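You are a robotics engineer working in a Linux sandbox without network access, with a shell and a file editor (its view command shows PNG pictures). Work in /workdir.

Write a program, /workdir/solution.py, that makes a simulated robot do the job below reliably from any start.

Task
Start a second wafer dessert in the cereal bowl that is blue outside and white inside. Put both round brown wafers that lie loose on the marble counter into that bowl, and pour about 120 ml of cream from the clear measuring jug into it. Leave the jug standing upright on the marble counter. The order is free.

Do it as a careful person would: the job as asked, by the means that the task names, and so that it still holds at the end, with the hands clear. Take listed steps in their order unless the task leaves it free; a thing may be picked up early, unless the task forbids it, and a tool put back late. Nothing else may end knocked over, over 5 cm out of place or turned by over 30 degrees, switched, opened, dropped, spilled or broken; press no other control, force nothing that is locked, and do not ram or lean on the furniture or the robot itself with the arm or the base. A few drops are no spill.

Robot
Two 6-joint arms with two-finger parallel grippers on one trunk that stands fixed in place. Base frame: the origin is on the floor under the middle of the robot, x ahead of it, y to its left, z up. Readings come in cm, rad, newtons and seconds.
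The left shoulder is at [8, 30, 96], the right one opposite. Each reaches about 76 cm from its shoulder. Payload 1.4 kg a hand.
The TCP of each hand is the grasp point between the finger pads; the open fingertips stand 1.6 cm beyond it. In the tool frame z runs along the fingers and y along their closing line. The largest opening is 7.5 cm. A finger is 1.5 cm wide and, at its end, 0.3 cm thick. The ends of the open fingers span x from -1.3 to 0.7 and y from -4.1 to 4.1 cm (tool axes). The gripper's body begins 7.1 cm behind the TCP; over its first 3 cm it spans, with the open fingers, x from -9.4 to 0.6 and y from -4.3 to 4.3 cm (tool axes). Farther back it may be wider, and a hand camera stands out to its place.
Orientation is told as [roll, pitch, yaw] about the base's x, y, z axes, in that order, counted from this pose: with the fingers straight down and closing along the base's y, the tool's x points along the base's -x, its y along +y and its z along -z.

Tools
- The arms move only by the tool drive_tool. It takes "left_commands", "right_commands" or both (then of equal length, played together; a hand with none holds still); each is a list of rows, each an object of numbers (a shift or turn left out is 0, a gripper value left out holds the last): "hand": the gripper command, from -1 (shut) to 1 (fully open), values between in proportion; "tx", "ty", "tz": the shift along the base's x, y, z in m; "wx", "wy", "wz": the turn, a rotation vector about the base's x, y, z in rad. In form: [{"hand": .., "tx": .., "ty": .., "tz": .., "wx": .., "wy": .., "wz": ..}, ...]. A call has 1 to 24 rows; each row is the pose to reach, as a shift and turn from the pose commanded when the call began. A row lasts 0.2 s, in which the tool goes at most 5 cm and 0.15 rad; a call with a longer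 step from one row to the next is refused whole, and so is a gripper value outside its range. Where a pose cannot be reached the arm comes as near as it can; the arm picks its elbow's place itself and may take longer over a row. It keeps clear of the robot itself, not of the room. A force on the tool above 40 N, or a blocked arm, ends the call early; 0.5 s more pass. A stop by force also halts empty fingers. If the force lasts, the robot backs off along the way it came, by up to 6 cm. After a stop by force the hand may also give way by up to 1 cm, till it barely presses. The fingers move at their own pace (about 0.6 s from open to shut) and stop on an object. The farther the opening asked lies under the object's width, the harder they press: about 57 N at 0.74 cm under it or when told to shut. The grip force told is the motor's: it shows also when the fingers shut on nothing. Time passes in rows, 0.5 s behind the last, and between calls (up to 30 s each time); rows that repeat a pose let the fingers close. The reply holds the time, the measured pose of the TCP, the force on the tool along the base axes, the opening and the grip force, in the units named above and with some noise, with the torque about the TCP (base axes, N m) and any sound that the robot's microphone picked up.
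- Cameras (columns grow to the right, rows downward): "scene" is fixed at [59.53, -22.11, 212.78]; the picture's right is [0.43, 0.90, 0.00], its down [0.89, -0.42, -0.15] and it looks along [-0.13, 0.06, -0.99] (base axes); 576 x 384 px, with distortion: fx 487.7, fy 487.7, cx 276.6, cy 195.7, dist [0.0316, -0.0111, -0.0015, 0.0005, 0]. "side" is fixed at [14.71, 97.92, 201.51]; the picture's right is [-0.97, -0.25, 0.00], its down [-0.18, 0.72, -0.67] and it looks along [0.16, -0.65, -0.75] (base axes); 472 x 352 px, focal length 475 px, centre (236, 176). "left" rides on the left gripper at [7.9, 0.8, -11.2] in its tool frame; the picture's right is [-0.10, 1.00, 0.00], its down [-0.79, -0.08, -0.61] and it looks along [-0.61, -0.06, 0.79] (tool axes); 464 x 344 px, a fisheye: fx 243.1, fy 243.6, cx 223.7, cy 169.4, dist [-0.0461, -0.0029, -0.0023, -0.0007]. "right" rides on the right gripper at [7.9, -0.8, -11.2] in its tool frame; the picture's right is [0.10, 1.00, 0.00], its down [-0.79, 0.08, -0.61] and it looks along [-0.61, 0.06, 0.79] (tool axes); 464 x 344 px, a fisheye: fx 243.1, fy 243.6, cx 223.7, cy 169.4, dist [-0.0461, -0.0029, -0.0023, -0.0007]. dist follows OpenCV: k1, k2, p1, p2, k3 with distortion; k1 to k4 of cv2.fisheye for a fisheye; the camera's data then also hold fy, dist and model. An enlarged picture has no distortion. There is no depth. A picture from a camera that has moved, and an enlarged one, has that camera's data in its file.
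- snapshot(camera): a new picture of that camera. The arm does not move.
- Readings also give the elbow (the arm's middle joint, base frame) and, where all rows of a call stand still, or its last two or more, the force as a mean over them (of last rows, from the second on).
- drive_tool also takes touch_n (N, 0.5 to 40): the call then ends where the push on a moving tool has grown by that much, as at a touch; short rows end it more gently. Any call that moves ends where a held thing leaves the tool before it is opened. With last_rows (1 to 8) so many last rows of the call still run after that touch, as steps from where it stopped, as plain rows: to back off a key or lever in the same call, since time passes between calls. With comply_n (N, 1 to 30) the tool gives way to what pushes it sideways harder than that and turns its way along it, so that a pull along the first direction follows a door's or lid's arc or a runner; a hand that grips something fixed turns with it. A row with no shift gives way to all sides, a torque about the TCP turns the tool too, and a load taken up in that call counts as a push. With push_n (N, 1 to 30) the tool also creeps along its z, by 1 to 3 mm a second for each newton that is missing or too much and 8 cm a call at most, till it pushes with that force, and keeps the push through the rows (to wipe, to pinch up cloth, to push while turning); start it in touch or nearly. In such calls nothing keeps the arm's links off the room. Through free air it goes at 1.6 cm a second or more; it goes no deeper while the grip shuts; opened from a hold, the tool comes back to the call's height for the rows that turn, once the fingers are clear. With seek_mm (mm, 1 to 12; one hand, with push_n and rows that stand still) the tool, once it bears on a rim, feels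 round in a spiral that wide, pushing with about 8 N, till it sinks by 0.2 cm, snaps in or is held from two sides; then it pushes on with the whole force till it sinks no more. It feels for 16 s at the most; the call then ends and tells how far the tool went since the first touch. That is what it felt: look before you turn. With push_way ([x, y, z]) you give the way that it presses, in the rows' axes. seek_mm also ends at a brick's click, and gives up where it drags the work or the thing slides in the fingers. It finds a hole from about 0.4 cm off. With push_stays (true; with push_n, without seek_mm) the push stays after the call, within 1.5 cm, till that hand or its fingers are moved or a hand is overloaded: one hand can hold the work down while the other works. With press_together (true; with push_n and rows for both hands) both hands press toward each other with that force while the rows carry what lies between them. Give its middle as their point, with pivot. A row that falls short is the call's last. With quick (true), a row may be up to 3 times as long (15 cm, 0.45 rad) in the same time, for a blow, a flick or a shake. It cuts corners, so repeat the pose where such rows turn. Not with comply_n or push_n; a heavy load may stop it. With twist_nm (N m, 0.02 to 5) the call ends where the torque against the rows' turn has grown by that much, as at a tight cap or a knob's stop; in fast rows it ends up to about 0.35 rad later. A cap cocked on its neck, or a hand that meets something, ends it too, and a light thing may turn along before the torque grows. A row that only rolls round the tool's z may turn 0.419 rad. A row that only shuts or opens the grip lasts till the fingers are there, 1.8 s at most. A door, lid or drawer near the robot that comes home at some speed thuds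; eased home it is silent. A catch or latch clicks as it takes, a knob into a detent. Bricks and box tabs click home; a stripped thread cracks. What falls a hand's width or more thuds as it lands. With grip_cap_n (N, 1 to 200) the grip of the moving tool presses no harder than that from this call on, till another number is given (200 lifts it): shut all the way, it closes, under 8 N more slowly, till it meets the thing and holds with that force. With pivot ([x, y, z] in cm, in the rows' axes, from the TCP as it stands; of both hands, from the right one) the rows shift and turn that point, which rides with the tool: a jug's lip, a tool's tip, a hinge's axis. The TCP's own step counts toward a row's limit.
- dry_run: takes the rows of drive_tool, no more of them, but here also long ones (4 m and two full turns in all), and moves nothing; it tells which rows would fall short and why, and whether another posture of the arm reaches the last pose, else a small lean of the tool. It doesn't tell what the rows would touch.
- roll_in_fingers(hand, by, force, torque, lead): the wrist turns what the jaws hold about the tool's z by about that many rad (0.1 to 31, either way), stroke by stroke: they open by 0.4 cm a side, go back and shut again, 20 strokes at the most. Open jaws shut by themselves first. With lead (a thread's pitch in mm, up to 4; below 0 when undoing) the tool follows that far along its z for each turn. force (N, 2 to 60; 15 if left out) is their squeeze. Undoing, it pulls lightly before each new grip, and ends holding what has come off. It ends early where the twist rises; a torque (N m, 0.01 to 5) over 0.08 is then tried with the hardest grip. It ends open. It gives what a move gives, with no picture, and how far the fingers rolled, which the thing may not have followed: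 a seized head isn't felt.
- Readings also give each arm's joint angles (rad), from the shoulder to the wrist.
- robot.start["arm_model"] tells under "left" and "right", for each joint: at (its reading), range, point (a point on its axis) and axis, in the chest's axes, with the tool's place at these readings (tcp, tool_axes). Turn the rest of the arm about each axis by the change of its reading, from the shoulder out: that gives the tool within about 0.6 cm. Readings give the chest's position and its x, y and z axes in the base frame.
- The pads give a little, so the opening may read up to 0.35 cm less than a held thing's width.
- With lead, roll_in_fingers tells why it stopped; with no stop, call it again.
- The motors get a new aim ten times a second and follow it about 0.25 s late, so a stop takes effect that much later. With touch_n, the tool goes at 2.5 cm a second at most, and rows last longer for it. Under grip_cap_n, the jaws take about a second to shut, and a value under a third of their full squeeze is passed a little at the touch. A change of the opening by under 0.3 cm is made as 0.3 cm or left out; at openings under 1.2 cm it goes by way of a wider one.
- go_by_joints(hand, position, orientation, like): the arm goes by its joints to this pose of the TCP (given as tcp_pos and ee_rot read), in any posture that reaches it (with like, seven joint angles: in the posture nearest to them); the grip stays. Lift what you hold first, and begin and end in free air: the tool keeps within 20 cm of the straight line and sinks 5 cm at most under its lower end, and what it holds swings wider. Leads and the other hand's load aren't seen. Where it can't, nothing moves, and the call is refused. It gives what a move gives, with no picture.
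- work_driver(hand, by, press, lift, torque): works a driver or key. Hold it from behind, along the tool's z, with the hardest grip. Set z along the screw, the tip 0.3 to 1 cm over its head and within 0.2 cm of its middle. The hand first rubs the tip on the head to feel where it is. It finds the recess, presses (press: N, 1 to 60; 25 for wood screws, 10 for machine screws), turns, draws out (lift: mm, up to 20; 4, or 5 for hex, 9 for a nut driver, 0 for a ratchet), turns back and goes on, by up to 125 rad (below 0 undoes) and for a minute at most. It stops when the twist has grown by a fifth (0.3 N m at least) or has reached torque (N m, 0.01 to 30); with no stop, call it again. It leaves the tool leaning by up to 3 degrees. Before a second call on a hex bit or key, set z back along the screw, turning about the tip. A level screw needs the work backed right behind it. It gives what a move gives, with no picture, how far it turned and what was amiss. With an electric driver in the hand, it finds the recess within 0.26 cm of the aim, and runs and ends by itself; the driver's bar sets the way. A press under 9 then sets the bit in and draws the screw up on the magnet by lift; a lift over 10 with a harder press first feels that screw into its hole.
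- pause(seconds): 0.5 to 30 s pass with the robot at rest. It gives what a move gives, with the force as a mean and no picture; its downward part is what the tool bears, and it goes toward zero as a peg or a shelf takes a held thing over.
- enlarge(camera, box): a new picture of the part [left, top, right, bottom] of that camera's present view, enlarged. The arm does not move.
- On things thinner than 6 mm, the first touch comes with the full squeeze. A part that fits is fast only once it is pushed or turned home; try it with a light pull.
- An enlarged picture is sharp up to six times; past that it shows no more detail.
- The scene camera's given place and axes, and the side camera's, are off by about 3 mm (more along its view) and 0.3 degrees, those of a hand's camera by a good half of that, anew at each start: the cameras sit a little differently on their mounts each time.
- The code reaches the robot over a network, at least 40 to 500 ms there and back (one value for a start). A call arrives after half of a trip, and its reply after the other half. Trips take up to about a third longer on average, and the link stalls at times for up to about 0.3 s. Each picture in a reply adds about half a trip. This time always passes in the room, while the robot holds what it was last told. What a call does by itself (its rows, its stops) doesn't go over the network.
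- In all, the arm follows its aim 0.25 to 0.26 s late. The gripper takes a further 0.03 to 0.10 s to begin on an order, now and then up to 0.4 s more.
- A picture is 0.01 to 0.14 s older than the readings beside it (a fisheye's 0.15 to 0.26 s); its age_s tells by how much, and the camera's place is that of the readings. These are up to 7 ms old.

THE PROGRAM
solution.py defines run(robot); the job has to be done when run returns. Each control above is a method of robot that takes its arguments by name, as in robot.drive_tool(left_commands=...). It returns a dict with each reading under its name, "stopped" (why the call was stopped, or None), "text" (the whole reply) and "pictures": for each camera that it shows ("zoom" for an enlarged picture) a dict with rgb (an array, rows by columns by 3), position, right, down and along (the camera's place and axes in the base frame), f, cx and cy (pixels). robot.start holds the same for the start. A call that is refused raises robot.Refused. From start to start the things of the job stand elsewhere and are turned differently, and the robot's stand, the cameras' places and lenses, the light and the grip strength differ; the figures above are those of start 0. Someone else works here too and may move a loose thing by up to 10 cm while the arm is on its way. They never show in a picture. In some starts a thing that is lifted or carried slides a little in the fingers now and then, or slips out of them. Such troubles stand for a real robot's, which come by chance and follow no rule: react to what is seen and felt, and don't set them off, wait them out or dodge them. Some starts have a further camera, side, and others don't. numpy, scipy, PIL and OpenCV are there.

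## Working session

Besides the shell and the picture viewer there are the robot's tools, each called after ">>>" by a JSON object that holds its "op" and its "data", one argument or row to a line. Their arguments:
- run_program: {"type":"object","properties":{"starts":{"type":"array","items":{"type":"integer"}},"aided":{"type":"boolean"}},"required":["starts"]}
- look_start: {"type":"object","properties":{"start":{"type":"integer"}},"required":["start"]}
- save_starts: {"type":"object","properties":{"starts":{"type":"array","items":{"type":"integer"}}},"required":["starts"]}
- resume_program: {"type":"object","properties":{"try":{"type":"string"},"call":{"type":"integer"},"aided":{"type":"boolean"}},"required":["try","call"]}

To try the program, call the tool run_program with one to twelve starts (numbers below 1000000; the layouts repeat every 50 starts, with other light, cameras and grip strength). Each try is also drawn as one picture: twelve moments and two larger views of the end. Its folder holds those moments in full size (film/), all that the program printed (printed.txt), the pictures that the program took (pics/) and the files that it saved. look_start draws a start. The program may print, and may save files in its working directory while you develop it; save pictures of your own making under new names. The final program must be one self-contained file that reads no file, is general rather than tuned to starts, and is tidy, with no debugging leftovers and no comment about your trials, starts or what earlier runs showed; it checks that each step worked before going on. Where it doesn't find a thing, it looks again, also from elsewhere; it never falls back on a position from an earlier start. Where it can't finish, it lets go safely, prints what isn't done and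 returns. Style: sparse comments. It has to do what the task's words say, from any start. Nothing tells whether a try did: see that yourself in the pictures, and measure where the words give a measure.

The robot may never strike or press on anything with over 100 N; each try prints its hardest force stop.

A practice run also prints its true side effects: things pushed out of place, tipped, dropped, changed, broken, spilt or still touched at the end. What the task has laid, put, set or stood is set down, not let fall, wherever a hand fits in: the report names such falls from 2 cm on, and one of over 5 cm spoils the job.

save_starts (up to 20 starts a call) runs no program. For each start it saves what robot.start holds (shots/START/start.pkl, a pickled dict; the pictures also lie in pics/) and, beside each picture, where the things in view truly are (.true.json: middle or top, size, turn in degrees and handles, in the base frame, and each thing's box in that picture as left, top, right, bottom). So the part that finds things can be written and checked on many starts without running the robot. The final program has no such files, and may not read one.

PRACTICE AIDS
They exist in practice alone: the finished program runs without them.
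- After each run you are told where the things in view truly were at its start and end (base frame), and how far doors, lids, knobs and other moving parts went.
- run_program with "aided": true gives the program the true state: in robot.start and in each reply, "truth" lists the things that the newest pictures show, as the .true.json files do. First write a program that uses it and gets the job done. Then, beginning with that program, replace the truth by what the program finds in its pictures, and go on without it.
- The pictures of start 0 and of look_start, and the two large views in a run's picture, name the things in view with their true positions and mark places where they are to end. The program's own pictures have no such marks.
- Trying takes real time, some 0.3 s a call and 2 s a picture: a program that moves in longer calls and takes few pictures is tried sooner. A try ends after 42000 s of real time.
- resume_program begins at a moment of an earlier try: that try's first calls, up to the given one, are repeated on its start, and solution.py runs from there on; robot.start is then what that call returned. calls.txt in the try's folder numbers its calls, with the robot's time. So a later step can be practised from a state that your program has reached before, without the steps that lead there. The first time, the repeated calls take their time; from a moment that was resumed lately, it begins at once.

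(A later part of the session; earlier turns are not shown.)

```bash
cd /workdir; cat src/b_things.py
```

```text
# Shapes, as heights and radii over each thing's foot. The jug's x axis points to its handle.
BOWL_RIM = 6.8
BOWL_OUTSIDE = ([0, 0.8, 1.5, 2.5, 3.5, 4.5, 5.5, 6.5, 6.8], [3.4, 3.6, 4.6, 5.7, 6.4, 6.9, 7.2, 7.4, 7.45])
BOWL_INSIDE = ([0.75, 0.95, 1.5, 2.5, 3.13, 4.12, 5.5, 6.8], [3.0, 3.42, 4.15, 5.25, 5.75, 6.33, 6.85, 7.1])
JUG_RIM = 14.42
JUG_OUTSIDE = ([0, JUG_RIM], [5.02, 5.97])
JUG_INSIDE = ([0.35, JUG_RIM], [4.84, 5.77])
JUG_MARKS = np.array([2.0, 3.6, 5.13, 6.62, 8.04, 9.42, 10.74, 12.03])
JUG_LIP = np.array([-7.1, 0, JUG_RIM])
JUG_BAR = np.array([9.45, 0, 8.0])
WAFER = ([0.0, 0.15, 0.3, 0.45, 0.6, 0.7, 0.8], [1.42, 1.42, 1.33, 1.15, 0.88, 0.62, 0.0])
AROUND = np.linspace(-np.pi, np.pi, 72, endpoint=False)
PLACES = np.stack(np.meshgrid(np.arange(28, 82, 0.5), np.arange(-52, 48, 0.5), [COUNTER], indexing="ij"), -1)[:, :, 0]
STANDING = [2, 2, 1e-3, 1e-4, 1e-4, 0.3]
FROM_HAND = [2, 2, 2, 0.07, 0.07, 1e-3]


def radius(shape, z):
    return np.interp(z, *shape)


def content(shape, level):
    z = np.linspace(shape[0][0], max(level, shape[0][0]), 60)
    return np.pi * np.mean(radius(shape, z) ** 2) * (z[-1] - z[0])


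def shell(shape):
    return np.vstack([ring(radius(shape, z), z, AROUND[::2]) for z in np.linspace(0, shape[0][-1], 14)])


def jug_rim(a):
    return ring(5.88 + 1.21 * np.exp(-(wrap(a - np.pi) / 0.31) ** 2), JUG_RIM, a)


BOWL_BODY = shell(BOWL_OUTSIDE)
JUG_HANDLE = np.array([(x, y, z) for y in (-0.7, 0.7) for x, z in
                       [(9.45, z) for z in np.arange(3.5, 13)] + [(x, 13.4) for x in np.arange(6, 10)]])
JUG_BODY = np.vstack([shell(JUG_OUTSIDE), jug_rim(AROUND), JUG_HANDLE])


def facing(eye, half):
    return bearing(eye) + np.linspace(-half, half, 30)


def bowl_from_above(eye):
    return [circle(7.33, BOWL_RIM, AROUND, "blue", "rise", 0.06)]


def bowl_from_aside(eye):
    z, near = np.arange(1, 6.6, 0.25), facing(eye, 1.3)
    return [circle(7.3, BOWL_RIM, near, "blue", "rise", 0.1),
            circle(7.3, BOWL_RIM, near + np.pi, "colour", "change", 0.1),
            flanks(radius(BOWL_OUTSIDE, z), z, eye, "blue", "fall", 0.1)]


def jug_from_above(eye):
    a = np.r_[AROUND, np.pi + np.linspace(-0.5, 0.5, 24)]
    along = unit(jug_rim(a + 0.01) - jug_rim(a))
    return [Edge(jug_rim(a), along, ring(1, 0, a), "light", "valley", 0.06)]


def jug_top(eye):
    z, rim = np.linspace(5, 14, 16), jug_from_above(eye)[0]
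    return [Edge(rim.points, rim.along, rim.outward, "light", "line", 0.06),
            flanks(radius(JUG_OUTSIDE, z), z, eye, "colour", "change", 0.1)]


def wafer_outline(eye):
    z, near = np.linspace(0.05, 0.78, 25), facing(eye, 1.4)
    return [circle(1.42, 0.05, near, "blue", "rise", 0.15), flanks(radius(WAFER, z), z, eye, "blue", "rise", 0.15)]


def at_places(view, image, points):
    pixels = view.project(PLACES.reshape(-1, 1, 3) + points)
    return (sample(image.astype(np.float32), pixels) * view.shows(pixels)).mean(-1).reshape(PLACES.shape[:2])


def edge_at_places(view, edge):
    points = PLACES.reshape(-1, 1, 3) + edge.points
    pixels = view.project(points)
    normals = unit(view.project(points + 0.05 * edge.outward) - pixels)
    return edge.response(view, pixels, normals, 1.0).mean(-1).reshape(PLACES.shape[:2])


def peaks(score, least, most=3):
    score = ndimage.gaussian_filter(score, 0.5)
    top = (score == ndimage.maximum_filter(score, 7)) & (score > least)
    return PLACES[top][np.argsort(-score[top])[:most]]


def tints(view):
    """The picture's log colours against those of the marble."""
    colour = view.layer("colour", 0.3)
    pixels = view.project(PLACES[30:70:2, ::2].reshape(-1, 3))
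    return (colour - np.median(sample(colour, pixels[view.shows(pixels)][None])[0], 0)).transpose(2, 0, 1)


def bowl_candidates(view):
    r, g, b = tints(view)
    white = (np.abs(r - b) < 0.35) & (g > -0.5)
    inside = np.vstack([ring(k, BOWL_RIM, AROUND[::4]) for k in (2.5, 4.5, 6.3)])
    return peaks(edge_at_places(view, bowl_from_above(None)[0]) * at_places(view, white, inside) ** 2, 0.2)


def jug_candidates(view):
    return peaks(edge_at_places(view, circle(5.88, JUG_RIM, AROUND, "light", "valley", 0.05)), 0.15)


def wafer_candidates(view):
    r, g, b = tints(view)
    brown = np.minimum(r - g, g - b) > 0.14
    inside = np.vstack([ring(k, 0.4, AROUND[::9]) for k in (0.4, 0.9)])
    beside = np.vstack([ring(k, 0.4, AROUND[::4]) for k in (2.3, 3.0)])
    return peaks(at_places(view, brown, inside) - 2 * at_places(view, r - b > 0.3, beside), 0.4, 6)


def on_jug(places, outward, *look):
    """An edge on the jug's wall, from azimuths in degrees, heights, and outward ways as (round, up)."""
    (a, z), (sideways, upward) = np.transpose(places), np.transpose(outward)
    tangent = ring(1, 0, rad(a) + np.pi / 2)
    return Edge(ring(radius(JUG_OUTSIDE, z), z, rad(a)), upward[:, None] * tangent + sideways[:, None] * UP,
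                sideways[:, None] * tangent + upward[:, None] * UP, *look)


def jug_scale():
    """The red marks, their numbers, and the ends of both."""
    marks, numbers, ends = [], [], []
    for i, z in enumerate(JUG_MARKS):
        marks += [((a, z), (0, 1)) for a in np.arange(-109, -94 if i % 2 else -101, 2.5)]
        if i % 2:
            numbers += [((a, z), (0, 1)) for a in np.linspace(-88.5, -79, 5)]
            ends += [((-67 if i == 7 else -77, z + dz), (1, 0)) for dz in np.linspace(-0.12, 0.12, 5)]
        else:
            ends += [((-100.7, z), (1, 0))] * 2
    return [on_jug(*zip(*marks), "red", "ridge", 0.04, 0.05), on_jug(*zip(*numbers), "red", "ridge", 0.04, 0.28),
            on_jug(*zip(*ends), "red", "fall", 0.04, 0.2)]


def jug_from_aside(eye):
    z, low = np.linspace(3, 13.5, 10), np.linspace(0.5, 2.2, 8)
    return jug_scale() + [circle(4.85, 0.35, facing(eye, 1.1), "light", "fall", 0.1),
                          flanks(radius(JUG_INSIDE, low), low, eye, "colour", "change", 0.1),
                          flanks(radius(JUG_OUTSIDE, z), z, eye, "colour", "change", 0.2)]


def jug_in_hand(eye):
    z = np.linspace(0.5, 9.5, 16)
    return jug_scale() + [circle(5.0, 0.03, facing(eye, 1.1), "colour", "change", 0.1),
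                          flanks(radius(JUG_OUTSIDE, z), z, eye, "colour", "change", 0.1)]


def cavity():
    z = np.arange(0.4, JUG_RIM, 0.1)
    r, a = np.sqrt((np.arange(400) + 0.5) / 400), np.arange(400) * 2.39996
    wall = radius(JUG_INSIDE, z)[:, None]
    return ring(wall * r, z[:, None], a + 7 * z[:, None]).reshape(-1, 3), np.repeat(np.pi * wall ** 2 * 0.1 / 400, 400)


JUG_CELLS, JUG_CELL_SIZES = cavity()


def cream_volume(up, height):
    """What the jug holds under the plane at height along up, in the jug's frame."""
    return JUG_CELL_SIZES @ np.clip((height - JUG_CELLS @ up) / 0.2 + 0.5, 0, 1)


def cream_height(up, volume):
    heights = JUG_CELLS @ up
    order = np.argsort(heights)
    return np.interp(volume, np.cumsum(JUG_CELL_SIZES[order]), heights[order])


def shore(up, height):
    """Points where that plane meets the jug's wall and floor, and how they move as it rises."""
    a = np.linspace(0, 2 * np.pi, 1440, endpoint=False)
    rising = ring(0.066, 1, a)
    points = ring(4.817, 0, a)
    points += rising * ((height - points @ up) / (rising @ up))[:, None]
    dry = points[:, 2] < JUG_INSIDE[0][0]
    points[dry] = ring(JUG_INSIDE[1][0], JUG_INSIDE[0][0], a[dry])
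    rising[dry] = up * [1, 1, 0]
    rising /= (rising @ up)[:, None]
    points += rising * (height - points @ up)[:, None]
    run = np.r_[0, np.cumsum(norm(np.diff(points, axis=0), axis=1))]
    even = np.searchsorted(run, np.linspace(0, run[-1], 150, endpoint=False))
    return points[even], rising[even]


def gauge(view, jug, up, volume, span, lean):
    """The cream's surface within span and lean of the given one: its normal, the volume, and how well it shows."""
    points, rising = shore(up, cream_height(up, volume))
    along = unit(np.roll(points, 1, 0) - np.roll(points, -1, 0))
    low = points[:, 2] < 8.5
    edge = Edge(points[low], along[low], rising[low], "colour", "change", 0.08)
    middle = edge.points.mean(0)
    rises = np.arange(-1, 1, 0.04 / (span + 9 * lean + 0.3)) * (span + 9 * lean + 0.3)
    pixels = view.project(jug(edge.points[:, None] + rises[:, None] * edge.outward[:, None]))
    response = edge.response(view, pixels, edge.in_view(view, jug)[1][:, None], max(1.2, 0.07 * view.scale(jug(middle))))
    response -= ndimage.uniform_filter1d(response, 25, axis=1)
    side, grid = unit(np.cross(up, [0, 1, 0])), np.arange(-lean, lean + 1e-6, 0.01)
    leans = (grid[:, None, None] * side + grid[:, None] * np.cross(up, side)).reshape(-1, 3)
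    lifts = np.arange(-span, span + 1e-6, 0.04)
    at = (lifts[:, None, None] - leans @ (edge.points - middle).T - rises[0]) / 0.04
    score = sample(response, np.stack(np.broadcast_arrays(at, np.arange(len(edge.points))), -1)).mean(-1)
    best = np.unravel_index(score.argmax(), score.shape)[0]
    weight = np.maximum(score - 0.8 * score.max(), 1e-9) * (np.abs(lifts - lifts[best]) < 0.25)[:, None]
    middle = middle + np.average(lifts, weights=weight.sum(1)) * up
    up = unit(up + np.average(leans, axis=0, weights=weight.sum(0)))
    return up, cream_volume(up, middle @ up), score.max()


def standing_volume(view, jug):
    """The cream in the upright jug, seen from well above its surface."""
    top = min(jug.inverse()(view.eye)[2] - 1.5, 8.0)
    return gauge(view, jug, UP, content(JUG_INSIDE, (top + 1) / 2), (top - 1) / 2, 0.02)[1:]


def bowl_level(view, bowl):
    """The height of the cream's outermost edge on the bowl's wall, and how well it shows."""
    levels, a = np.arange(0.8, 5.2, 0.02), np.linspace(0, 2 * np.pi, 120, endpoint=False)[:, None]
    pixels, outer = (view.project(bowl(ring(radius(BOWL_INSIDE, levels) + more, levels, a))) for more in (0, 0.05))
    response = Edge(None, None, None, "light", "fall", 0.05).response(view, pixels, unit(outer - pixels), 1.2)
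    score = ndimage.gaussian_filter1d(response.mean(0), 2.0)
    score -= np.median(score)
    i = np.flatnonzero((score == ndimage.maximum_filter1d(score, 15)) & (score >= 0.7 * score.max()))[-1]
    return levels[i], score[i]


def brown_in_bowl(view, bowl):
    """The places in the bowl, 0.2 cm apart, that wafers cover."""
    cells = np.stack(np.meshgrid(*[np.arange(-6.4, 6.5, 0.2)] * 2, [1.5]), -1).reshape(-1, 3)
    cells = cells[gap(cells, [0, 0]) < 6.4]
    blue = sample(view.layer("blue"), view.project(bowl(cells))[None])[0]
    return cells[blue < np.median(blue) - 0.2]


def fit_bowl(view, place):
    bowl, (rim,) = fit(view, bowl_from_above, Pose(place), STANDING, search=2.0)
    across = sample(view.layer("blue", 0.3), view.project(bowl(ring(np.arange(6.8, 8.2, 0.05), BOWL_RIM, AROUND[:, None]))))
    blue = np.mean(across.max(1) - np.maximum(across[:, 0], np.minimum(across[:, -1], 0.3)) > 0.08)
    return bowl, min(rim, 2 * blue)


def fit_jug(view, place):
    place = fit(view, lambda eye: [circle(5.88, JUG_RIM, AROUND, "light", "valley", 0.06)], Pose(place), STANDING, 2.0)[0].p
    rim = jug_from_above(None)[0]
    turned = [Pose(place, about_z(a)) for a in AROUND]
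    scores = [rim.response(view, *(part[None] for part in rim.in_view(view, pose)), 2.0).sum() for pose in turned]
    jug = turned[np.argmax(scores)]
    jug, (share,) = refine(view, jug_from_above, jug, STANDING, jug, (0.4, 0.3, 0.2, 0.15))
    return jug, share


def tipped(azimuth, tilt):
    return about_z(azimuth + np.pi) @ turn([0, -tilt, 0])


def brimming_tilt(volume):
    """The tilt at which the jug holds just that much."""
    tilts = rad(np.arange(88, 10, -4))
    return np.interp(volume, [cream_volume(up, JUG_LIP @ up) for up in (tipped(0, a)[2] for a in tilts)], tilts)
```

```bash
cd /workdir; cat src/c_arm.py; cat dev/debug.py
```

```text
DOWN = np.diag([-1.0, 1.0, -1.0])
ELBOW_STRAIGHT = 0.45
ROW_KEYS = ("tx", "ty", "tz", "wx", "wy", "wz")


def aim(azimuth, pitch):
    """Fingers that lean by pitch from straight down toward azimuth, and close level."""
    return about_z(azimuth) @ turn([0, -pitch, 0]) @ DOWN


def backed(pose, distance):
    return pose.moved(-distance * pose.R[:, 2])


def line(a, b, step=2.0, swing=0.08):
    n = max(1, int(np.ceil((np.array(a.off(b)) / (step, swing)).max())))
    return [a.toward(b, (i + 1) / n) for i in range(n)]


def hand_balls(opening):
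    """The hand as balls (x, y, z, radius) in the tool's frame."""
    finger = [(-0.4, 0.15, 1.0, 0.1), (-0.8, 0.4, -1.5, 0.7), (-0.8, 0.8, -4, 1.2), (-3.5, 0.8, -4.5, 1.3),
              (-0.9, 1.0, -6.3, 1.5), (-4.4, 1.0, -6.5, 1.5), (-8, 1.0, -6.8, 1.5)]
    balls = [(x, side * (opening / 2 + y), z, r) for x, y, z, r in finger for side in (-1, 1)]
    balls += [(x, y, -8.9, 2.0) for x in (-1.2, -4.4, -7.6) for y in (-2.5, 0, 2.5)]
    balls += [(-4.4, 0, -13, 3.5), (-9.5, 0, -12, 2.5), (-4.4, 0, -18, 4.5), (-4.4, 0, -24, 5.5),
              (1, 0, -13, 1.0), (4.5, 0, -12, 1.0), (7.9, 0, -11.2, 1.8)]
    return np.array(balls)


def hand_at(poses, opening):
    balls = hand_balls(opening)
    return np.array([pose(balls[:, :3]) for pose in poses]), balls[:, 3]


def clearance(poses, opening, things):
    """For each pose, the room between the hand and the points of things or the counter."""
    points, radii = hand_at(poses, opening)
    room = points[..., 2] - COUNTER + 2.0 * (radii < 1.25) * (hand_balls(opening)[:, 2] > -5)
    if len(things):
        room = np.minimum(room, cKDTree(things).query(points, distance_upper_bound=12)[0])
    return (room - radii).min(1)


class Chain:
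    """An arm's kinematics, for many poses at once."""

    def __init__(self, model, chest):
        self.live = norm(model["axis"], axis=1) > 0.5
        self.rest, self.limits, points, axes = (np.array(model[k], float)[self.live] for k in ("at", "range", "point", "axis"))
        self.points, self.axes = points + chest, unit(axes)
        self.limits[2, 0] = ELBOW_STRAIGHT
        self.tool = Pose(np.array(model["tcp"]) + chest, Rotation.from_matrix(np.transpose(model["tool_axes"])).as_matrix())

    def forward(self, joints):
        R, t = np.tile(np.eye(3), (len(joints), 1, 1)), np.zeros((len(joints), 3))
        places, axes = [], []
        for axis, point, angle in zip(self.axes, self.points, (joints - self.rest).T):
            places.append(R @ point + t)
            axes.append(R @ axis)
            R = R @ Rotation.from_rotvec(angle[:, None] * axis).as_matrix()
            t = places[-1] - R @ point
        return R @ self.tool.p + t, R @ self.tool.R, np.stack(places, 1), np.stack(axes, 1)

    def poses(self, joints):
        return [Pose(p, R) for p, R in zip(*self.forward(joints)[:2])]

    def solve(self, poses):
        """The joints for each pose, and their slack to the limits (below 0 where it is out of reach)."""
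        goal_p, goal_R = np.array([pose.p for pose in poses]), np.array([pose.R for pose in poses])
        joints = np.tile(self.rest, (len(poses), 1))
        for _ in range(22):
            p, R, places, axes = self.forward(joints)
            miss = np.c_[(goal_p - p) / 20, turn_of(goal_R @ R.transpose(0, 2, 1))]
            slope = np.concatenate([np.cross(axes, p[:, None] - places) / 20, axes], -1)
            pull = (slope @ miss[..., None])[..., 0]
            slope *= ~((joints <= self.limits[:, 0]) & (pull < 0) | (joints >= self.limits[:, 1]) & (pull > 0))[..., None]
            damping = (1e-3 + 0.5 * norm(miss, axis=1))[:, None, None] * np.eye(6)
            step = np.linalg.solve(slope @ slope.transpose(0, 2, 1) + damping, slope @ miss[..., None])[..., 0]
            step *= np.minimum(1, 0.4 / (np.abs(step).max(1, keepdims=True) + 1e-9))
            joints = np.clip(joints + step, *self.limits.T)
        slack = np.minimum(joints - self.limits[:, 0], self.limits[:, 1] - joints).min(1)
        return joints, slack - 5 * norm(miss, axis=1)

    def sweep(self, a, b):
        """Poses along an even motion of the joints, short enough for rows."""
        trial = self.poses(np.linspace(a, b, 11))
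        longest = np.max([x.off(y) for x, y in zip(trial, trial[1:])], 0)
        return self.poses(np.linspace(a, b, 2 + int(10 * (longest / (3.0, 0.11)).max())))[1:]


class Arm:
    def __init__(self, rig, side):
        self.rig, self.side = rig, side
        start = rig.robot.start
        self.chain = Chain(start["arm_model"][side], np.array(start["chest position"]))
        self.aimed = self.pose

    def read(self, name):
        return np.array(self.rig.state[f"{self.side}_{name}"], float)

    @property
    def pose(self):
        return Pose(self.read("tcp_pos"), Rotation.from_euler("xyz", self.read("ee_rot")).as_matrix() @ DOWN)

    @property
    def joints(self):
        return self.read("joint angles")[self.chain.live]

    @property
    def width(self):
        return float(self.read("width"))

    @property
    def lead(self):
        """How far the command lies ahead of the soft arm: a shift and a turn."""
        return self.aimed.p - self.pose.p, turn_of(self.aimed.R @ self.pose.R.T)

    def command(self, poses, opening=None, **options):
        """Drives through these commanded poses. Tells whether nothing stopped it."""
        for i in range(0, len(poses), 24):
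            lead, batch = self.lead, poses[i:i + 24]
            rows = [dict(zip(ROW_KEYS, np.r_[(pose.p - self.aimed.p) / 100, turn_of(pose.R @ self.aimed.R.T)].tolist()))
                    for pose in batch]
            for row in rows if opening is not None else []:
                row["hand"] = float(np.clip(opening / 3.75 - 1, -1, 1))
            if self.rig.call("drive_tool", **{self.side + "_commands": rows}, **options)["stopped"]:
                self.aimed = self.pose.moved(*lead)
                return False
            self.aimed = batch[-1]
        return True

    def follow(self, poses, start=None, **options):
        """Drives along poses that begin at start, with the command's present lead."""
        start = start or self.pose
        lead = self.aimed.p - start.p, turn_of(self.aimed.R @ start.R.T)
        return self.command([pose.moved(*lead) for pose in poses], **options)

    def glide(self, goal, step=2.0, swing=0.08, **options):
        return self.follow(line(self.pose, goal, step, swing), **options)

    def settle(self, goal, near=(0.25, 0.015), tries=3, step=1.0, swing=0.05, **options):
        for _ in range(tries):
            if np.all(np.array(self.pose.off(goal)) < near):
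                break
            if not self.glide(goal, step, swing, **options):
                return False
        return True

    def grip(self, opening, **options):
        return self.command([self.aimed] * 3, opening, **options)

    def travel(self, goal, things, opening=None):
        """Goes by the joints to goal, over the things."""
        here, wide = self.pose, max(self.width, opening or 0)
        ends = clearance([here, goal], wide, things)
        routes = []
        for up, down in ((0, 0), (6, 0), (0, 6), (6, 6), (12, 12), (20, 20)):
            stops = [backed(end, rise / 2).moved(UP * rise * 0.7) for end, rise in ((here, up), (goal, down)) if rise]
            joints = [self.joints, *self.chain.solve(stops + [goal])[0]]
            poses = [pose for a, b in zip(joints, joints[1:]) for pose in self.chain.sweep(a, b)]
            from_ends = np.array([[norm(pose.p - end.p) for end in (here, goal)] for pose in poses])
            needed = np.minimum(3.0, (ends - 0.5 + 0.2 * from_ends).min(1))
            routes.append((min(0, (clearance(poses, wide, things) - needed).min()), -len(poses), poses))
        lack, _, poses = max(routes, key=lambda route: route[:2])
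        if lack < -1.5:
            raise Trouble(f"the {self.side} hand has no free way")
        if not self.follow(poses, self.chain.poses(self.joints[None])[0], opening=opening):
            raise Trouble(f"the {self.side} hand was stopped on its way")


class Rig:
    """The robot with its latest readings, its arms and its cameras."""

    def __init__(self, robot):
        self.robot, self.state = robot, dict(robot.start)
        self.arms = {side: Arm(self, side) for side in ("left", "right")}
        self.seen = {name: View(picture) for name, picture in robot.start["pictures"].items()}
        self.mounts = {side: arm.pose.inverse() * Pose(self.seen[side].eye, self.seen[side].axes.T)
                       for side, arm in self.arms.items()}

    def call(self, name, **arguments):
        try:
            reply = getattr(self.robot, name)(**arguments)
        except self.robot.Refused as refusal:
            raise Trouble(f"{name} was refused: {refusal}")
        self.state.update(reply)
        return reply

    def look(self, camera):
        return View(self.call("snapshot", camera=camera)["pictures"][camera])

    def close_look(self, camera, points, margin):
        """An enlarged picture of these points and of what lies within margin of them."""
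        lens = self.seen[camera]
        if camera in self.arms:
            place = self.arms[camera].pose * self.mounts[camera]
            lens.eye, lens.axes = place.p, place.R.T
        d = (np.atleast_2d(points) - lens.eye) @ lens.axes.T
        depth = np.maximum(d[:, 2:], 1.0)
        window = np.clip([((d[:, :2] - margin) / depth).min(0), ((d[:, :2] + margin) / depth).max(0)], -2, 2)
        widest = np.abs(window).max(0)
        widest *= min(1, 1.95 / norm(widest))
        (x0, y0), (x1, y1) = np.clip(window, -widest, widest)
        corners = lens.project(lens.eye + np.array([[[x, y, 1] for x in (x0, x1)] for y in (y0, y1)]) @ lens.axes)
        low = np.maximum([corners[:, 0, 0].max(), corners[0, :, 1].max()], 0)
        high = np.minimum([corners[:, 1, 0].min(), corners[1, :, 1].min()], lens.size)
        if (high - low).min() < 16:
            return self.look(camera)
        return View(self.call("enlarge", camera=camera, box=[int(round(v)) for v in (*low, *high)])["pictures"]["zoom"])


# ---- dev only ----
np.set_printoptions(precision=2, suppress=True, linewidth=200)
_rig = []
def _fmt(a):
    if isinstance(a, (float, np.floating)): return f"{a:.2f}"
    if isinstance(a, (list, tuple)): return "[" + " ".join(_fmt(x) for x in a) + "]"
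    return str(a)
def note(*a):
    r = _rig[0]
    print(f"#{r.n} t{r.state['clock']:.0f}", *map(_fmt, a))
_init, _call = Rig.__init__, Rig.call
def _i(self, robot):
    _rig[:] = [self]; self.n = 0; self.last = {}; _init(self, robot)
def _c(self, name, **k):
    r = _call(self, name, **k); self.n += 1
    if r["stopped"]: note("STOPPED", r["stopped"])
    if "sound" in r["text"].lower() or "heard" in r["text"].lower(): note("SOUND", [l for l in r["text"].splitlines() if "sound" in l.lower() or "heard" in l.lower()])
    seen = {}
    for t in r.get("truth", []):
        if t["name"] in ("vanilla wafer", "cereal bowl", "measuring jug") and (t["name"] != "vanilla wafer" or t["centre"][0] < 76):
            seen.setdefault(t["name"], []).append(t)
    for n, ts in seen.items():
        for t in ts:
            key = np.r_[t["centre"], t.get("tilt", 0) / 5, (t.get("yaw", 0) / 10 if "jug" in n else 0)]
            old = self.last.setdefault(n, [])
            if not any(np.abs(key - o).max() < 0.25 for o in old[-4:]):
                old.append(key); note("      TRUE", n, t["centre"], "yaw", t.get("yaw"), "tilt", t.get("tilt"))
    return r
Rig.__init__, Rig.call = _i, _c
```

```bash
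cd /workdir; cat src/d_job.py
```

```text
FINGERTIP = np.array([0.6, 0, 1.6])
WAFER_OPENING = 4.8
WAFER_GRIP = 5
RIM_OPENING = 4.5
RIM_GRIP = 25
BAR_OPENING = 3.2
JUG_LOWER = JUG_BODY[JUG_BODY[:, 2] < 11]
JUG_LOWER = JUG_LOWER[JUG_LOWER[:, 0] < 6]


def pinch(point, azimuth, pitch):
    """The hand with the lowest corners of its fingertips at point's two sides."""
    R = aim(azimuth, pitch)
    return Pose(point - R @ FINGERTIP + 0.1 * heading(azimuth), R)


def above(hand, height):
    back = backed(hand, 0.7 * height)
    return back.moved((height + hand.p[2] - back.p[2]) * UP)


def by_handle(pitch):
    """The hand in the jug's frame, with the handle's bar between its fingers."""
    return backed(Pose(JUG_BAR + [0, 0, 0.6], aim(np.pi / 2, pitch)), -1.0)


def before_handle(hand):
    return backed(hand, 8.5).moved(1.5 * UP)


def by_rim(a, way, pitch):
    """The hand in the jug's frame, with the wall between its fingers."""
    return Pose(ring(5.8, JUG_RIM - 1.2, a), aim(a + way * np.pi / 2, pitch))


def apart(points, others):
    return cKDTree(others).query(points)[0].min()


def level_turn(pose):
    """The small turn that stands pose upright."""
    return turn(np.cross(pose.R[:, 2], UP))


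def pouring(bowl, azimuth, tilt):
    """The jug's pose at this tilt, low and clear of the counter and of the bowl."""
    short = np.interp(tilt, rad([0, 32]), [9.5, 3.0])
    over_rim = BOWL_RIM + (7.45 - short + 0.85 / np.cos(tilt)) / np.tan(tilt + 0.066)
    over_counter = 2.5 + JUG_RIM * np.cos(tilt) - 2.1 * np.sin(tilt)
    R = tipped(azimuth, tilt)
    return Pose(bowl - short * heading(azimuth) + max(over_rim, over_counter, BOWL_RIM + 2.4) * UP - R @ JUG_LIP, R)


def round_bowl(bowl, a, b):
    """Upright poses from a to b that keep their distance from the bowl."""
    swing, by = wrap(bearing(b.p - bowl) - bearing(a.p - bowl)), wrap(b.yaw - a.yaw)
    poses = []
    for share in np.linspace(0, 1, 2 + int(max(norm(b.p - a.p) / 1.5, abs(by) / 0.06))):
        p = bowl + heading(bearing(a.p - bowl) + swing * share) * (gap(a.p, bowl) * (1 - share) + gap(b.p, bowl) * share)
        poses.append(Pose([*p[:2], a.p[2] + (b.p[2] - a.p[2]) * share], about_z(a.yaw + by * share)))
    return poses


class Job:
    def __init__(self, robot):
        self.rig = Rig(robot)
        self.arms = list(self.rig.arms.values())
        self.bowl = self.jug = None
        self.wafers = []
        self.placed = []

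    def things(self):
        return np.vstack([np.zeros((0, 3))] + [pose(body) for pose, body in ((self.bowl, BOWL_BODY), (self.jug, JUG_BODY)) if pose])

    def merits(self, arm, paths, opening, things=None):
        """How well each path suits the arm, by its slack in the joints and its room."""
        poses = [pose for path in paths for pose in path]
        slack = arm.chain.solve(poses)[1].reshape(len(paths), -1).min(1)
        room = clearance(poses, opening, self.things() if things is None else things).reshape(len(paths), -1).min(1)
        return np.where((slack > 0.06) & (room > 0.3), 6 * np.minimum(slack, 0.35) + 1.5 * np.minimum(room, 2.0), -np.inf)

    def park(self, arm):
        side = 1 if arm.side == "left" else -1
        goal = Pose([26, 42 * side, 110], aim(0.3 * side, rad(30)))
        if arm.pose.off(goal)[0] > 4:
            arm.travel(goal, self.things())

    def locate(self, view, candidates, measure, known):
        """Finds a thing in the scene camera's view, and measures it in an enlarged picture."""
        places = candidates(view)
        if known and len(places) and gap(places[0], known.p) < 1.0:
            return known
        for place in places:
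            pose, share = measure(self.rig.close_look("scene", place + 8 * UP, 11), place)
            note("locate", measure.__name__, pose.p, np.degrees(pose.yaw), share)
            if share > 0.4:
                return pose

    def survey(self):
        view = self.rig.look("scene")
        self.bowl = self.locate(view, bowl_candidates, fit_bowl, self.bowl)
        self.jug = self.locate(view, jug_candidates, fit_jug, self.jug)
        if not (self.bowl and self.jug):
            raise Trouble("the bowl or the jug isn't found")
        self.wafers = [place for place in wafer_candidates(view) if gap(place, self.bowl.p) > 7]
        note("wafers", self.wafers)

    def sight(self, arm, outline, expected, spread, search):
        """The thing's pose in the frame of the arm's own readings, by its hand camera."""
        points = np.vstack([edge.points for edge in outline(expected.inverse()((arm.pose * self.rig.mounts[arm.side]).p))])
        view = self.rig.close_look(arm.side, expected(points), search + 0.5)
        pose, shares = fit(view, outline, expected, spread, search)
        note("sight", outline.__name__, pose.p, pose.p - expected.p, np.degrees(turn_of(pose.R @ expected.R.T)), np.array(shares))
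        return pose, shares

    def plan_release(self, arm, held_pitch):
        options, costs = [], []
        for azimuth in rad(np.arange(-90, 91, 15)):
            for pitch in rad(np.arange(15, 71, 5)):
                for ahead in (-1.6, 1.6, 2.6):
                    for drop in (0.4, 0.9, 1.4, 2.0, 3.0):
                        spot = ahead * heading(azimuth)
                        taken = any(gap(spot, other) < 2.9 for other in self.placed)
                        height = BOWL_INSIDE[0][0] + max(drop, 0.8 * taken + 0.3, 1.4 * abs(np.sin(pitch - held_pitch)) + 0.2)
                        options.append((spot, pinch(spot + height * UP, azimuth, pitch)))
                        costs.append(1.5 * height + 2 * (drop > 1.5) + taken)
        paths = [[self.bowl * hand, self.over_bowl(self.bowl, hand)] for _, hand in options]
        merits = self.merits(arm, paths, 3.8) - costs
        return merits.max(), *options[merits.argmax()]

    @staticmethod
    def over_bowl(bowl, hand):
        back = backed(hand, 4.0)
        return bowl * back.moved((BOWL_RIM + 3.2 - back.p[2]) * UP)

    def plan_wafer(self, wafer):
        options = [(azimuth, pitch) for azimuth in rad(np.arange(-90, 91, 10)) for pitch in rad(np.r_[10:46:5, 48, 51])]
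        hands = [pinch(wafer, *option) for option in options]
        paths = [[above(hand, height) for height in (0, 3, 6)] for hand in hands]
        plans = []
        for arm in self.arms:
            merits = self.merits(arm, paths, WAFER_OPENING) - [4 * abs(pitch - 0.3) for _, pitch in options]
            azimuth, pitch = options[merits.argmax()]
            plans.append((merits.max() + self.plan_release(arm, pitch)[0], arm, azimuth, pitch))
        merit, arm, azimuth, pitch = max(plans, key=lambda plan: plan[0])
        note("plan", [(p[0], p[1].side, *np.degrees(p[2:])) for p in plans])
        if merit == -np.inf:
            raise Trouble("a wafer is out of reach")
        return arm, azimuth, pitch

    def move_wafer(self, place):
        arm, azimuth, pitch = self.plan_wafer(place)
        hand = pinch(np.zeros(3), azimuth, pitch)
        wafer = Pose(place)
        arm.travel(wafer * above(hand, 6), self.things(), WAFER_OPENING)
        for height, search in ((6, 3.0), (2, 1.0)):
            arm.settle(wafer * above(hand, height), near=(0.8, 0.03) if height > 2 else (0.25, 0.02))
            wafer, shares = self.sight(arm, wafer_outline, wafer, FROM_HAND, search)
            if np.mean(shares) < 0.4:
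                raise Trouble("a wafer isn't where it was seen")
        for _ in range(3):
            goal = wafer * hand
            arm.settle(goal.moved(1.0 * UP), near=(0.2, 0.02))
            arm.glide(goal.moved(-0.7 * UP), 0.4)
            note("down", arm.pose.p - goal.p, np.degrees(turn_of(arm.pose.R @ goal.R.T)))
            level = wafer.moved((arm.pose(FINGERTIP) - wafer.p)[2] * UP)
            wafer, _ = self.sight(arm, wafer_outline, level, [2, 2, 0.01, 0.03, 0.03, 1e-3], 0.8)
            miss = (wafer * hand).p - arm.pose.p
            note("miss", miss @ heading(azimuth), miss @ heading(azimuth + np.pi / 2))
            if abs(miss @ heading(azimuth)) < 0.25 and norm(miss) < 0.6:
                break
        arm.grip(0, grip_cap_n=WAFER_GRIP)
        note("shut", arm.width, arm.read("finger_force"))
        arm.glide(above(goal, 3), 0.7)
        note("lifted", arm.width, arm.pose.p - goal.p)
        self.rig.close_look(arm.side, arm.pose.p, 4)
        if not 2.0 < arm.width < 3.3:
            raise Trouble("a wafer isn't held")
        _, spot, hand = self.plan_release(arm, pitch)
        note("release", spot, hand.p, np.degrees(np.arccos(-hand.R[2, 2])))
        arm.travel(self.over_bowl(self.bowl, hand), self.things())
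        bowl, shares = self.sight(arm, bowl_from_aside, self.bowl, FROM_HAND, 3.5)
        if np.mean(shares) < 0.4:
            raise Trouble("the bowl isn't where it was seen")
        arm.settle(self.over_bowl(bowl, hand), near=(0.4, 0.03))
        bowl, shares = self.sight(arm, bowl_from_aside, bowl, FROM_HAND, 1.0)
        arm.settle((bowl * hand).moved(1.5 * UP), near=(0.3, 0.03), tries=2)
        arm.settle(bowl * hand, near=(0.3, 0.03), tries=2, step=0.5)
        note("low", arm.pose.p - (bowl * hand).p, arm.width)
        arm.grip(3.8)
        self.placed.append(spot)
        arm.follow(line(arm.pose, arm.pose.moved(2 * UP), 1.0) + line(arm.pose.moved(2 * UP), self.over_bowl(bowl, hand)))
        self.park(arm)

    def plan_pour(self):
        """The arm, grasp and spout azimuth for the pour, and where the jug has to stand for that grasp."""
        bowl, plans = self.bowl(BOWL_BODY), []
        azimuths = rad(np.arange(20, 116, 5))
        stands = [Pose(self.jug.p + [0, shift, 0], about_z(self.jug.yaw + rad(by)))
                  for shift in (0, 4, 8, -4) for by in range(-180, 180, 10)]
        stands = [jug for jug in stands if np.sin(jug.yaw) < 0.3 and apart(jug(JUG_BODY), bowl) > min(2, apart(self.jug(JUG_BODY), bowl) - 0.1)]
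        moves = [self.jug.off(jug) for jug in stands]
        effort = np.array([1.5 * (shift + by > 0.01) + 0.15 * shift + 0.4 * by for shift, by in moves])
        for arm in self.arms:
            for pitch in rad([62, 70, 77]):
                hand = by_handle(pitch)
                paths = [[pouring(self.bowl.p, azimuth, rad(tilt)) * hand for tilt in (0, 25, 45, 60, 78)] for azimuth in azimuths]
                pours = self.merits(arm, paths, 1.0, bowl) - 0.5 * np.abs(azimuths - rad(85))
                paths = [[jug * hand, jug * backed(hand, 5), jug * before_handle(hand), (jug * hand).moved(4 * UP)] for jug in stands]
                picks = self.merits(arm, paths, BAR_OPENING, bowl) - effort
                plans.append((pours.max() + picks.max() - pitch, arm, hand, azimuths[pours.argmax()], stands[picks.argmax()]))
        note("pour plans", [(p[0], p[1].side, np.degrees(p[3]), np.degrees(p[4].yaw), p[4].p[1] - self.jug.p[1]) for p in plans])
        merit, *plan = max(plans, key=lambda plan: plan[0])
        if merit == -np.inf:
            raise Trouble("no hand can pour from the jug into the bowl")
        return plan

    def plan_stroke(self, goal):
        """A pinch on the jug's rim, and the jug's poses while the hand turns it toward goal."""
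        bowl, short = self.bowl(BOWL_BODY), wrap(goal.yaw - self.jug.yaw)
        hands = [by_rim(rad(side * a), way, rad(pitch)) for a in range(45, 136, 15) for side in (1, -1)
                 for way in (1, -1) for pitch in range(15, 61, 9)]
        plans = []
        for by in (short, short - np.copysign(2 * np.pi, short)):
            shares = np.linspace(0, 1, 2 + int(abs(by) / rad(15)))
            jugs = [self.jug.moved((goal.p - self.jug.p) * share, UP * by * share) for share in shares]
            if min(apart(jug(JUG_BODY), bowl) for jug in jugs) < min(1.5, apart(self.jug(JUG_BODY), bowl) - 0.1):
                continue
            paths = [[jug * hand, jug * backed(hand, 6)] for hand in hands for jug in jugs]
            depth = np.array([hand_at(path[:1], RIM_OPENING)[0][..., 0].max() for path in paths]) - self.jug.p[0]
            for arm in self.arms:
                merits = self.merits(arm, paths, RIM_OPENING, bowl) - np.where(depth > 10, np.inf, 0.1 * np.maximum(depth - 4, 0))
                merits = np.minimum.accumulate(merits.reshape(len(hands), -1), axis=1)
                merits += 5 * shares - abs(by) + 1.5 * (shares == 1)
                i, j = np.unravel_index(merits[:, 1:].argmax(), merits[:, 1:].shape)
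                plans.append((merits[i, j + 1], arm, hands[i], jugs[:j + 2]))
        note("strokes", [(p[0], p[1].side, p[2].p, np.degrees(np.arccos(-p[2].R[2, 2])), np.degrees(p[3][-1].yaw)) for p in plans])
        if not plans or max(plan[0] for plan in plans) == -np.inf:
            raise Trouble("the jug can't be turned")
        return max(plans, key=lambda plan: plan[0])[1:]

    def swivel(self, goal):
        """Turns the jug on the counter by its rim."""
        arm, hand, jugs = self.plan_stroke(goal)
        arm.travel(self.jug * backed(hand, 6), self.things(), RIM_OPENING)
        arm.settle(self.jug * backed(hand, 6), near=(0.8, 0.03))
        jug, shares = self.sight(arm, jug_from_above, self.jug, FROM_HAND, 3.0)
        if shares[0] < 0.3:
            raise Trouble("the jug isn't where it was seen")
        arm.settle(jug * backed(hand, 3.5), near=(0.3, 0.03), tries=2)
        arm.settle(jug * hand, near=(0.3, 0.03), tries=2)
        self.rig.look(arm.side)
        lead = arm.lead
        arm.grip(0, grip_cap_n=RIM_GRIP)
        note("rim", arm.width, arm.read("finger_force"))
        held = self.jug.inverse() * arm.pose
        way = [pose for a, b in zip(jugs, jugs[1:]) for pose in line(a * held, b * held, 0.7, 0.07)]
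        for i in range(0, len(way), 8):
            arm.follow(way[i:i + 8])
            note("stroke", arm.pose.p - way[i:i + 8][-1].p, np.degrees(turn_of(arm.pose.R @ way[i:i + 8][-1].R.T)), arm.lead)
        arm.command(line(arm.aimed, arm.pose.moved(*lead), 0.5, 0.04))
        arm.grip(RIM_OPENING)
        self.jug = jugs[-1]
        arm.glide(backed(arm.pose, 6), 1.5)
        self.park(arm)

    def take_jug(self, arm, hand):
        jug = self.jug
        arm.travel(jug * before_handle(hand), self.things(), BAR_OPENING)
        for stand, search in ((before_handle(hand), 3.0), (backed(hand, 5.5), 1.0)):
            arm.settle(jug * stand, near=(0.3 * search, 0.03))
            jug, shares = self.sight(arm, jug_from_aside, jug, [2, 2, 2, 0.07, 0.07, 0.04], search)
            if np.mean(shares[:3]) < 0.4:
                raise Trouble("the jug isn't where it was seen")
        arm.settle(jug * backed(hand, 4.5), near=(0.25, 0.03))
        arm.settle(jug * hand, near=(0.3, 0.03), tries=2, step=0.7)
        offset = arm.pose.p + jug.R[2] * 0 + level_turn(jug) @ (jug.p - arm.pose.p) - self.jug.p
        lead = arm.lead
        arm.grip(0, grip_cap_n=200)
        note("bar", arm.width, arm.read("finger_force"), "offset", offset)
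        if not 0.6 < arm.width < 1.4:
            raise Trouble("the jug's handle isn't held")
        self.rig.look(arm.side)
        view = self.rig.close_look(arm.side, jug(JUG_LOWER), 1)
        jug, shares = fit(view, jug_from_aside, arm.pose * hand.inverse(), [1, 1, 1, 0.07, 0.07, 0.03], 1.0)
        volume, sure = standing_volume(view, jug)
        note("held", (jug.inverse() * arm.pose).p, np.array(shares), "volume", volume, sure)
        return jug, offset, lead, volume

    def pour(self, arm, hand, azimuth):
        seen, offset, lead, volume = self.take_jug(arm, hand)
        home = arm.pose
        stand = Pose(home.p + level_turn(seen) @ (seen.p - home.p), level_turn(seen) @ seen.R)
        held = stand.inverse() * home
        bowl = self.bowl.p + offset
        bowl[2] = stand.p[2]
        for rise in (1, 2, 2.5, 2.5, 2.5):
            arm.glide(home.moved(rise * UP), 0.7, 0.03)
            note("lift", arm.pose.p - home.p, np.degrees(turn_of(arm.pose.R @ home.R.T)), arm.width, arm.lead)
        onset = brimming_tilt(volume)
        note("onset", np.degrees(onset), np.degrees(brimming_tilt(volume - 120)))
        ready = pouring(bowl, azimuth, 0)
        carry = round_bowl(bowl, stand.moved(2.5 * UP), ready)
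        tilts = np.linspace(0, onset - rad(8), 25)
        tip = [pouring(bowl, azimuth, tilt) for tilt in tilts]
        for way in (carry, tip):
            for i in range(0, len(way), 6):
                arm.follow([pose for a, b in zip([arm.pose] + [j * held for j in way[i:i + 6]], way[i:i + 6]) for pose in line(a, b * held, 1.0, 0.04)])
                note("way", arm.pose.p - (way[i:i + 6][-1] * held).p, arm.width, arm.lead)
        tilt = tilts[-1]
        arm.settle(pouring(bowl, azimuth, tilt) * held, tries=1, step=0.5, swing=0.02)
        while True:
            jug = arm.pose * held.inverse()
            self.rig.close_look(arm.side, jug(JUG_LOWER), 1)
            self.rig.close_look("scene", self.bowl.p + 4 * UP, 8)
            note("tilt", np.degrees(tilt), np.degrees(jug.lean), jug(JUG_LIP) - bowl, "K", held.p, turn_of(held.R).tolist())
            if tilt > brimming_tilt(volume - 120) + rad(4):
                break
            a, b = (pouring(bowl, azimuth, t) * held for t in (tilt, tilt + rad(1.5)))
            arm.follow(line(a, b, 0.2, 0.01), a)
            tilt += rad(1.5)
        for way in ([pouring(bowl, azimuth, t) for t in np.linspace(tilt, 0, 25)], carry[::-1]):
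            for i in range(0, len(way), 6):
                arm.follow([pose for a, b in zip([arm.pose] + [j * held for j in way[i:i + 6]], way[i:i + 6]) for pose in line(a, b * held, 1.0, 0.05)])
        for rise in (1.2, 0.2):
            arm.glide(home.moved(rise * UP), 0.5, 0.03)
        arm.command(line(arm.aimed, home.moved(*lead), 0.4, 0.02))
        note("down", arm.pose.p - home.p, np.degrees(turn_of(arm.pose.R @ home.R.T)))
        self.rig.look(arm.side)
        view = self.rig.close_look(arm.side, seen(JUG_LOWER), 1)
        jug, shares = fit(view, jug_from_aside, arm.pose * (home.inverse() * seen), [1, 1, 1, 0.07, 0.07, 0.03], 1.0)
        left, sure = standing_volume(view, jug)
        note("poured", volume - left, sure, np.array(shares))
        arm.grip(BAR_OPENING)
        arm.glide(backed(arm.pose, 9), 1.0)
        self.park(arm)
        self.rig.close_look("scene", self.bowl.p + 4 * UP, 8)

    def work(self):
        for arm in self.arms:
            here = arm.pose
            clear = here.moved([-3, 0, 0])
            arm.follow(line(here, clear) + line(clear, clear.moved(max(0, 104 - here.p[2]) * UP), 3.5))
            self.park(arm)
        self.survey()
        for _ in range(4):
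            if not self.wafers:
                break
            try:
                self.move_wafer(self.wafers[0])
            except Trouble as trouble:
                print(trouble)
                for arm in self.arms:
                    arm.glide(arm.pose.moved(3 * UP), opening=4.8)
                    self.park(arm)
            self.survey()
        for _ in range(4):
            arm, hand, azimuth, stand = self.plan_pour()
            if max(stand.off(self.jug)) < 0.01:
                return self.pour(arm, hand, azimuth)
            self.swivel(stand)
            self.jug = None
            self.survey()


def run(robot):
    Job(robot).work()
```

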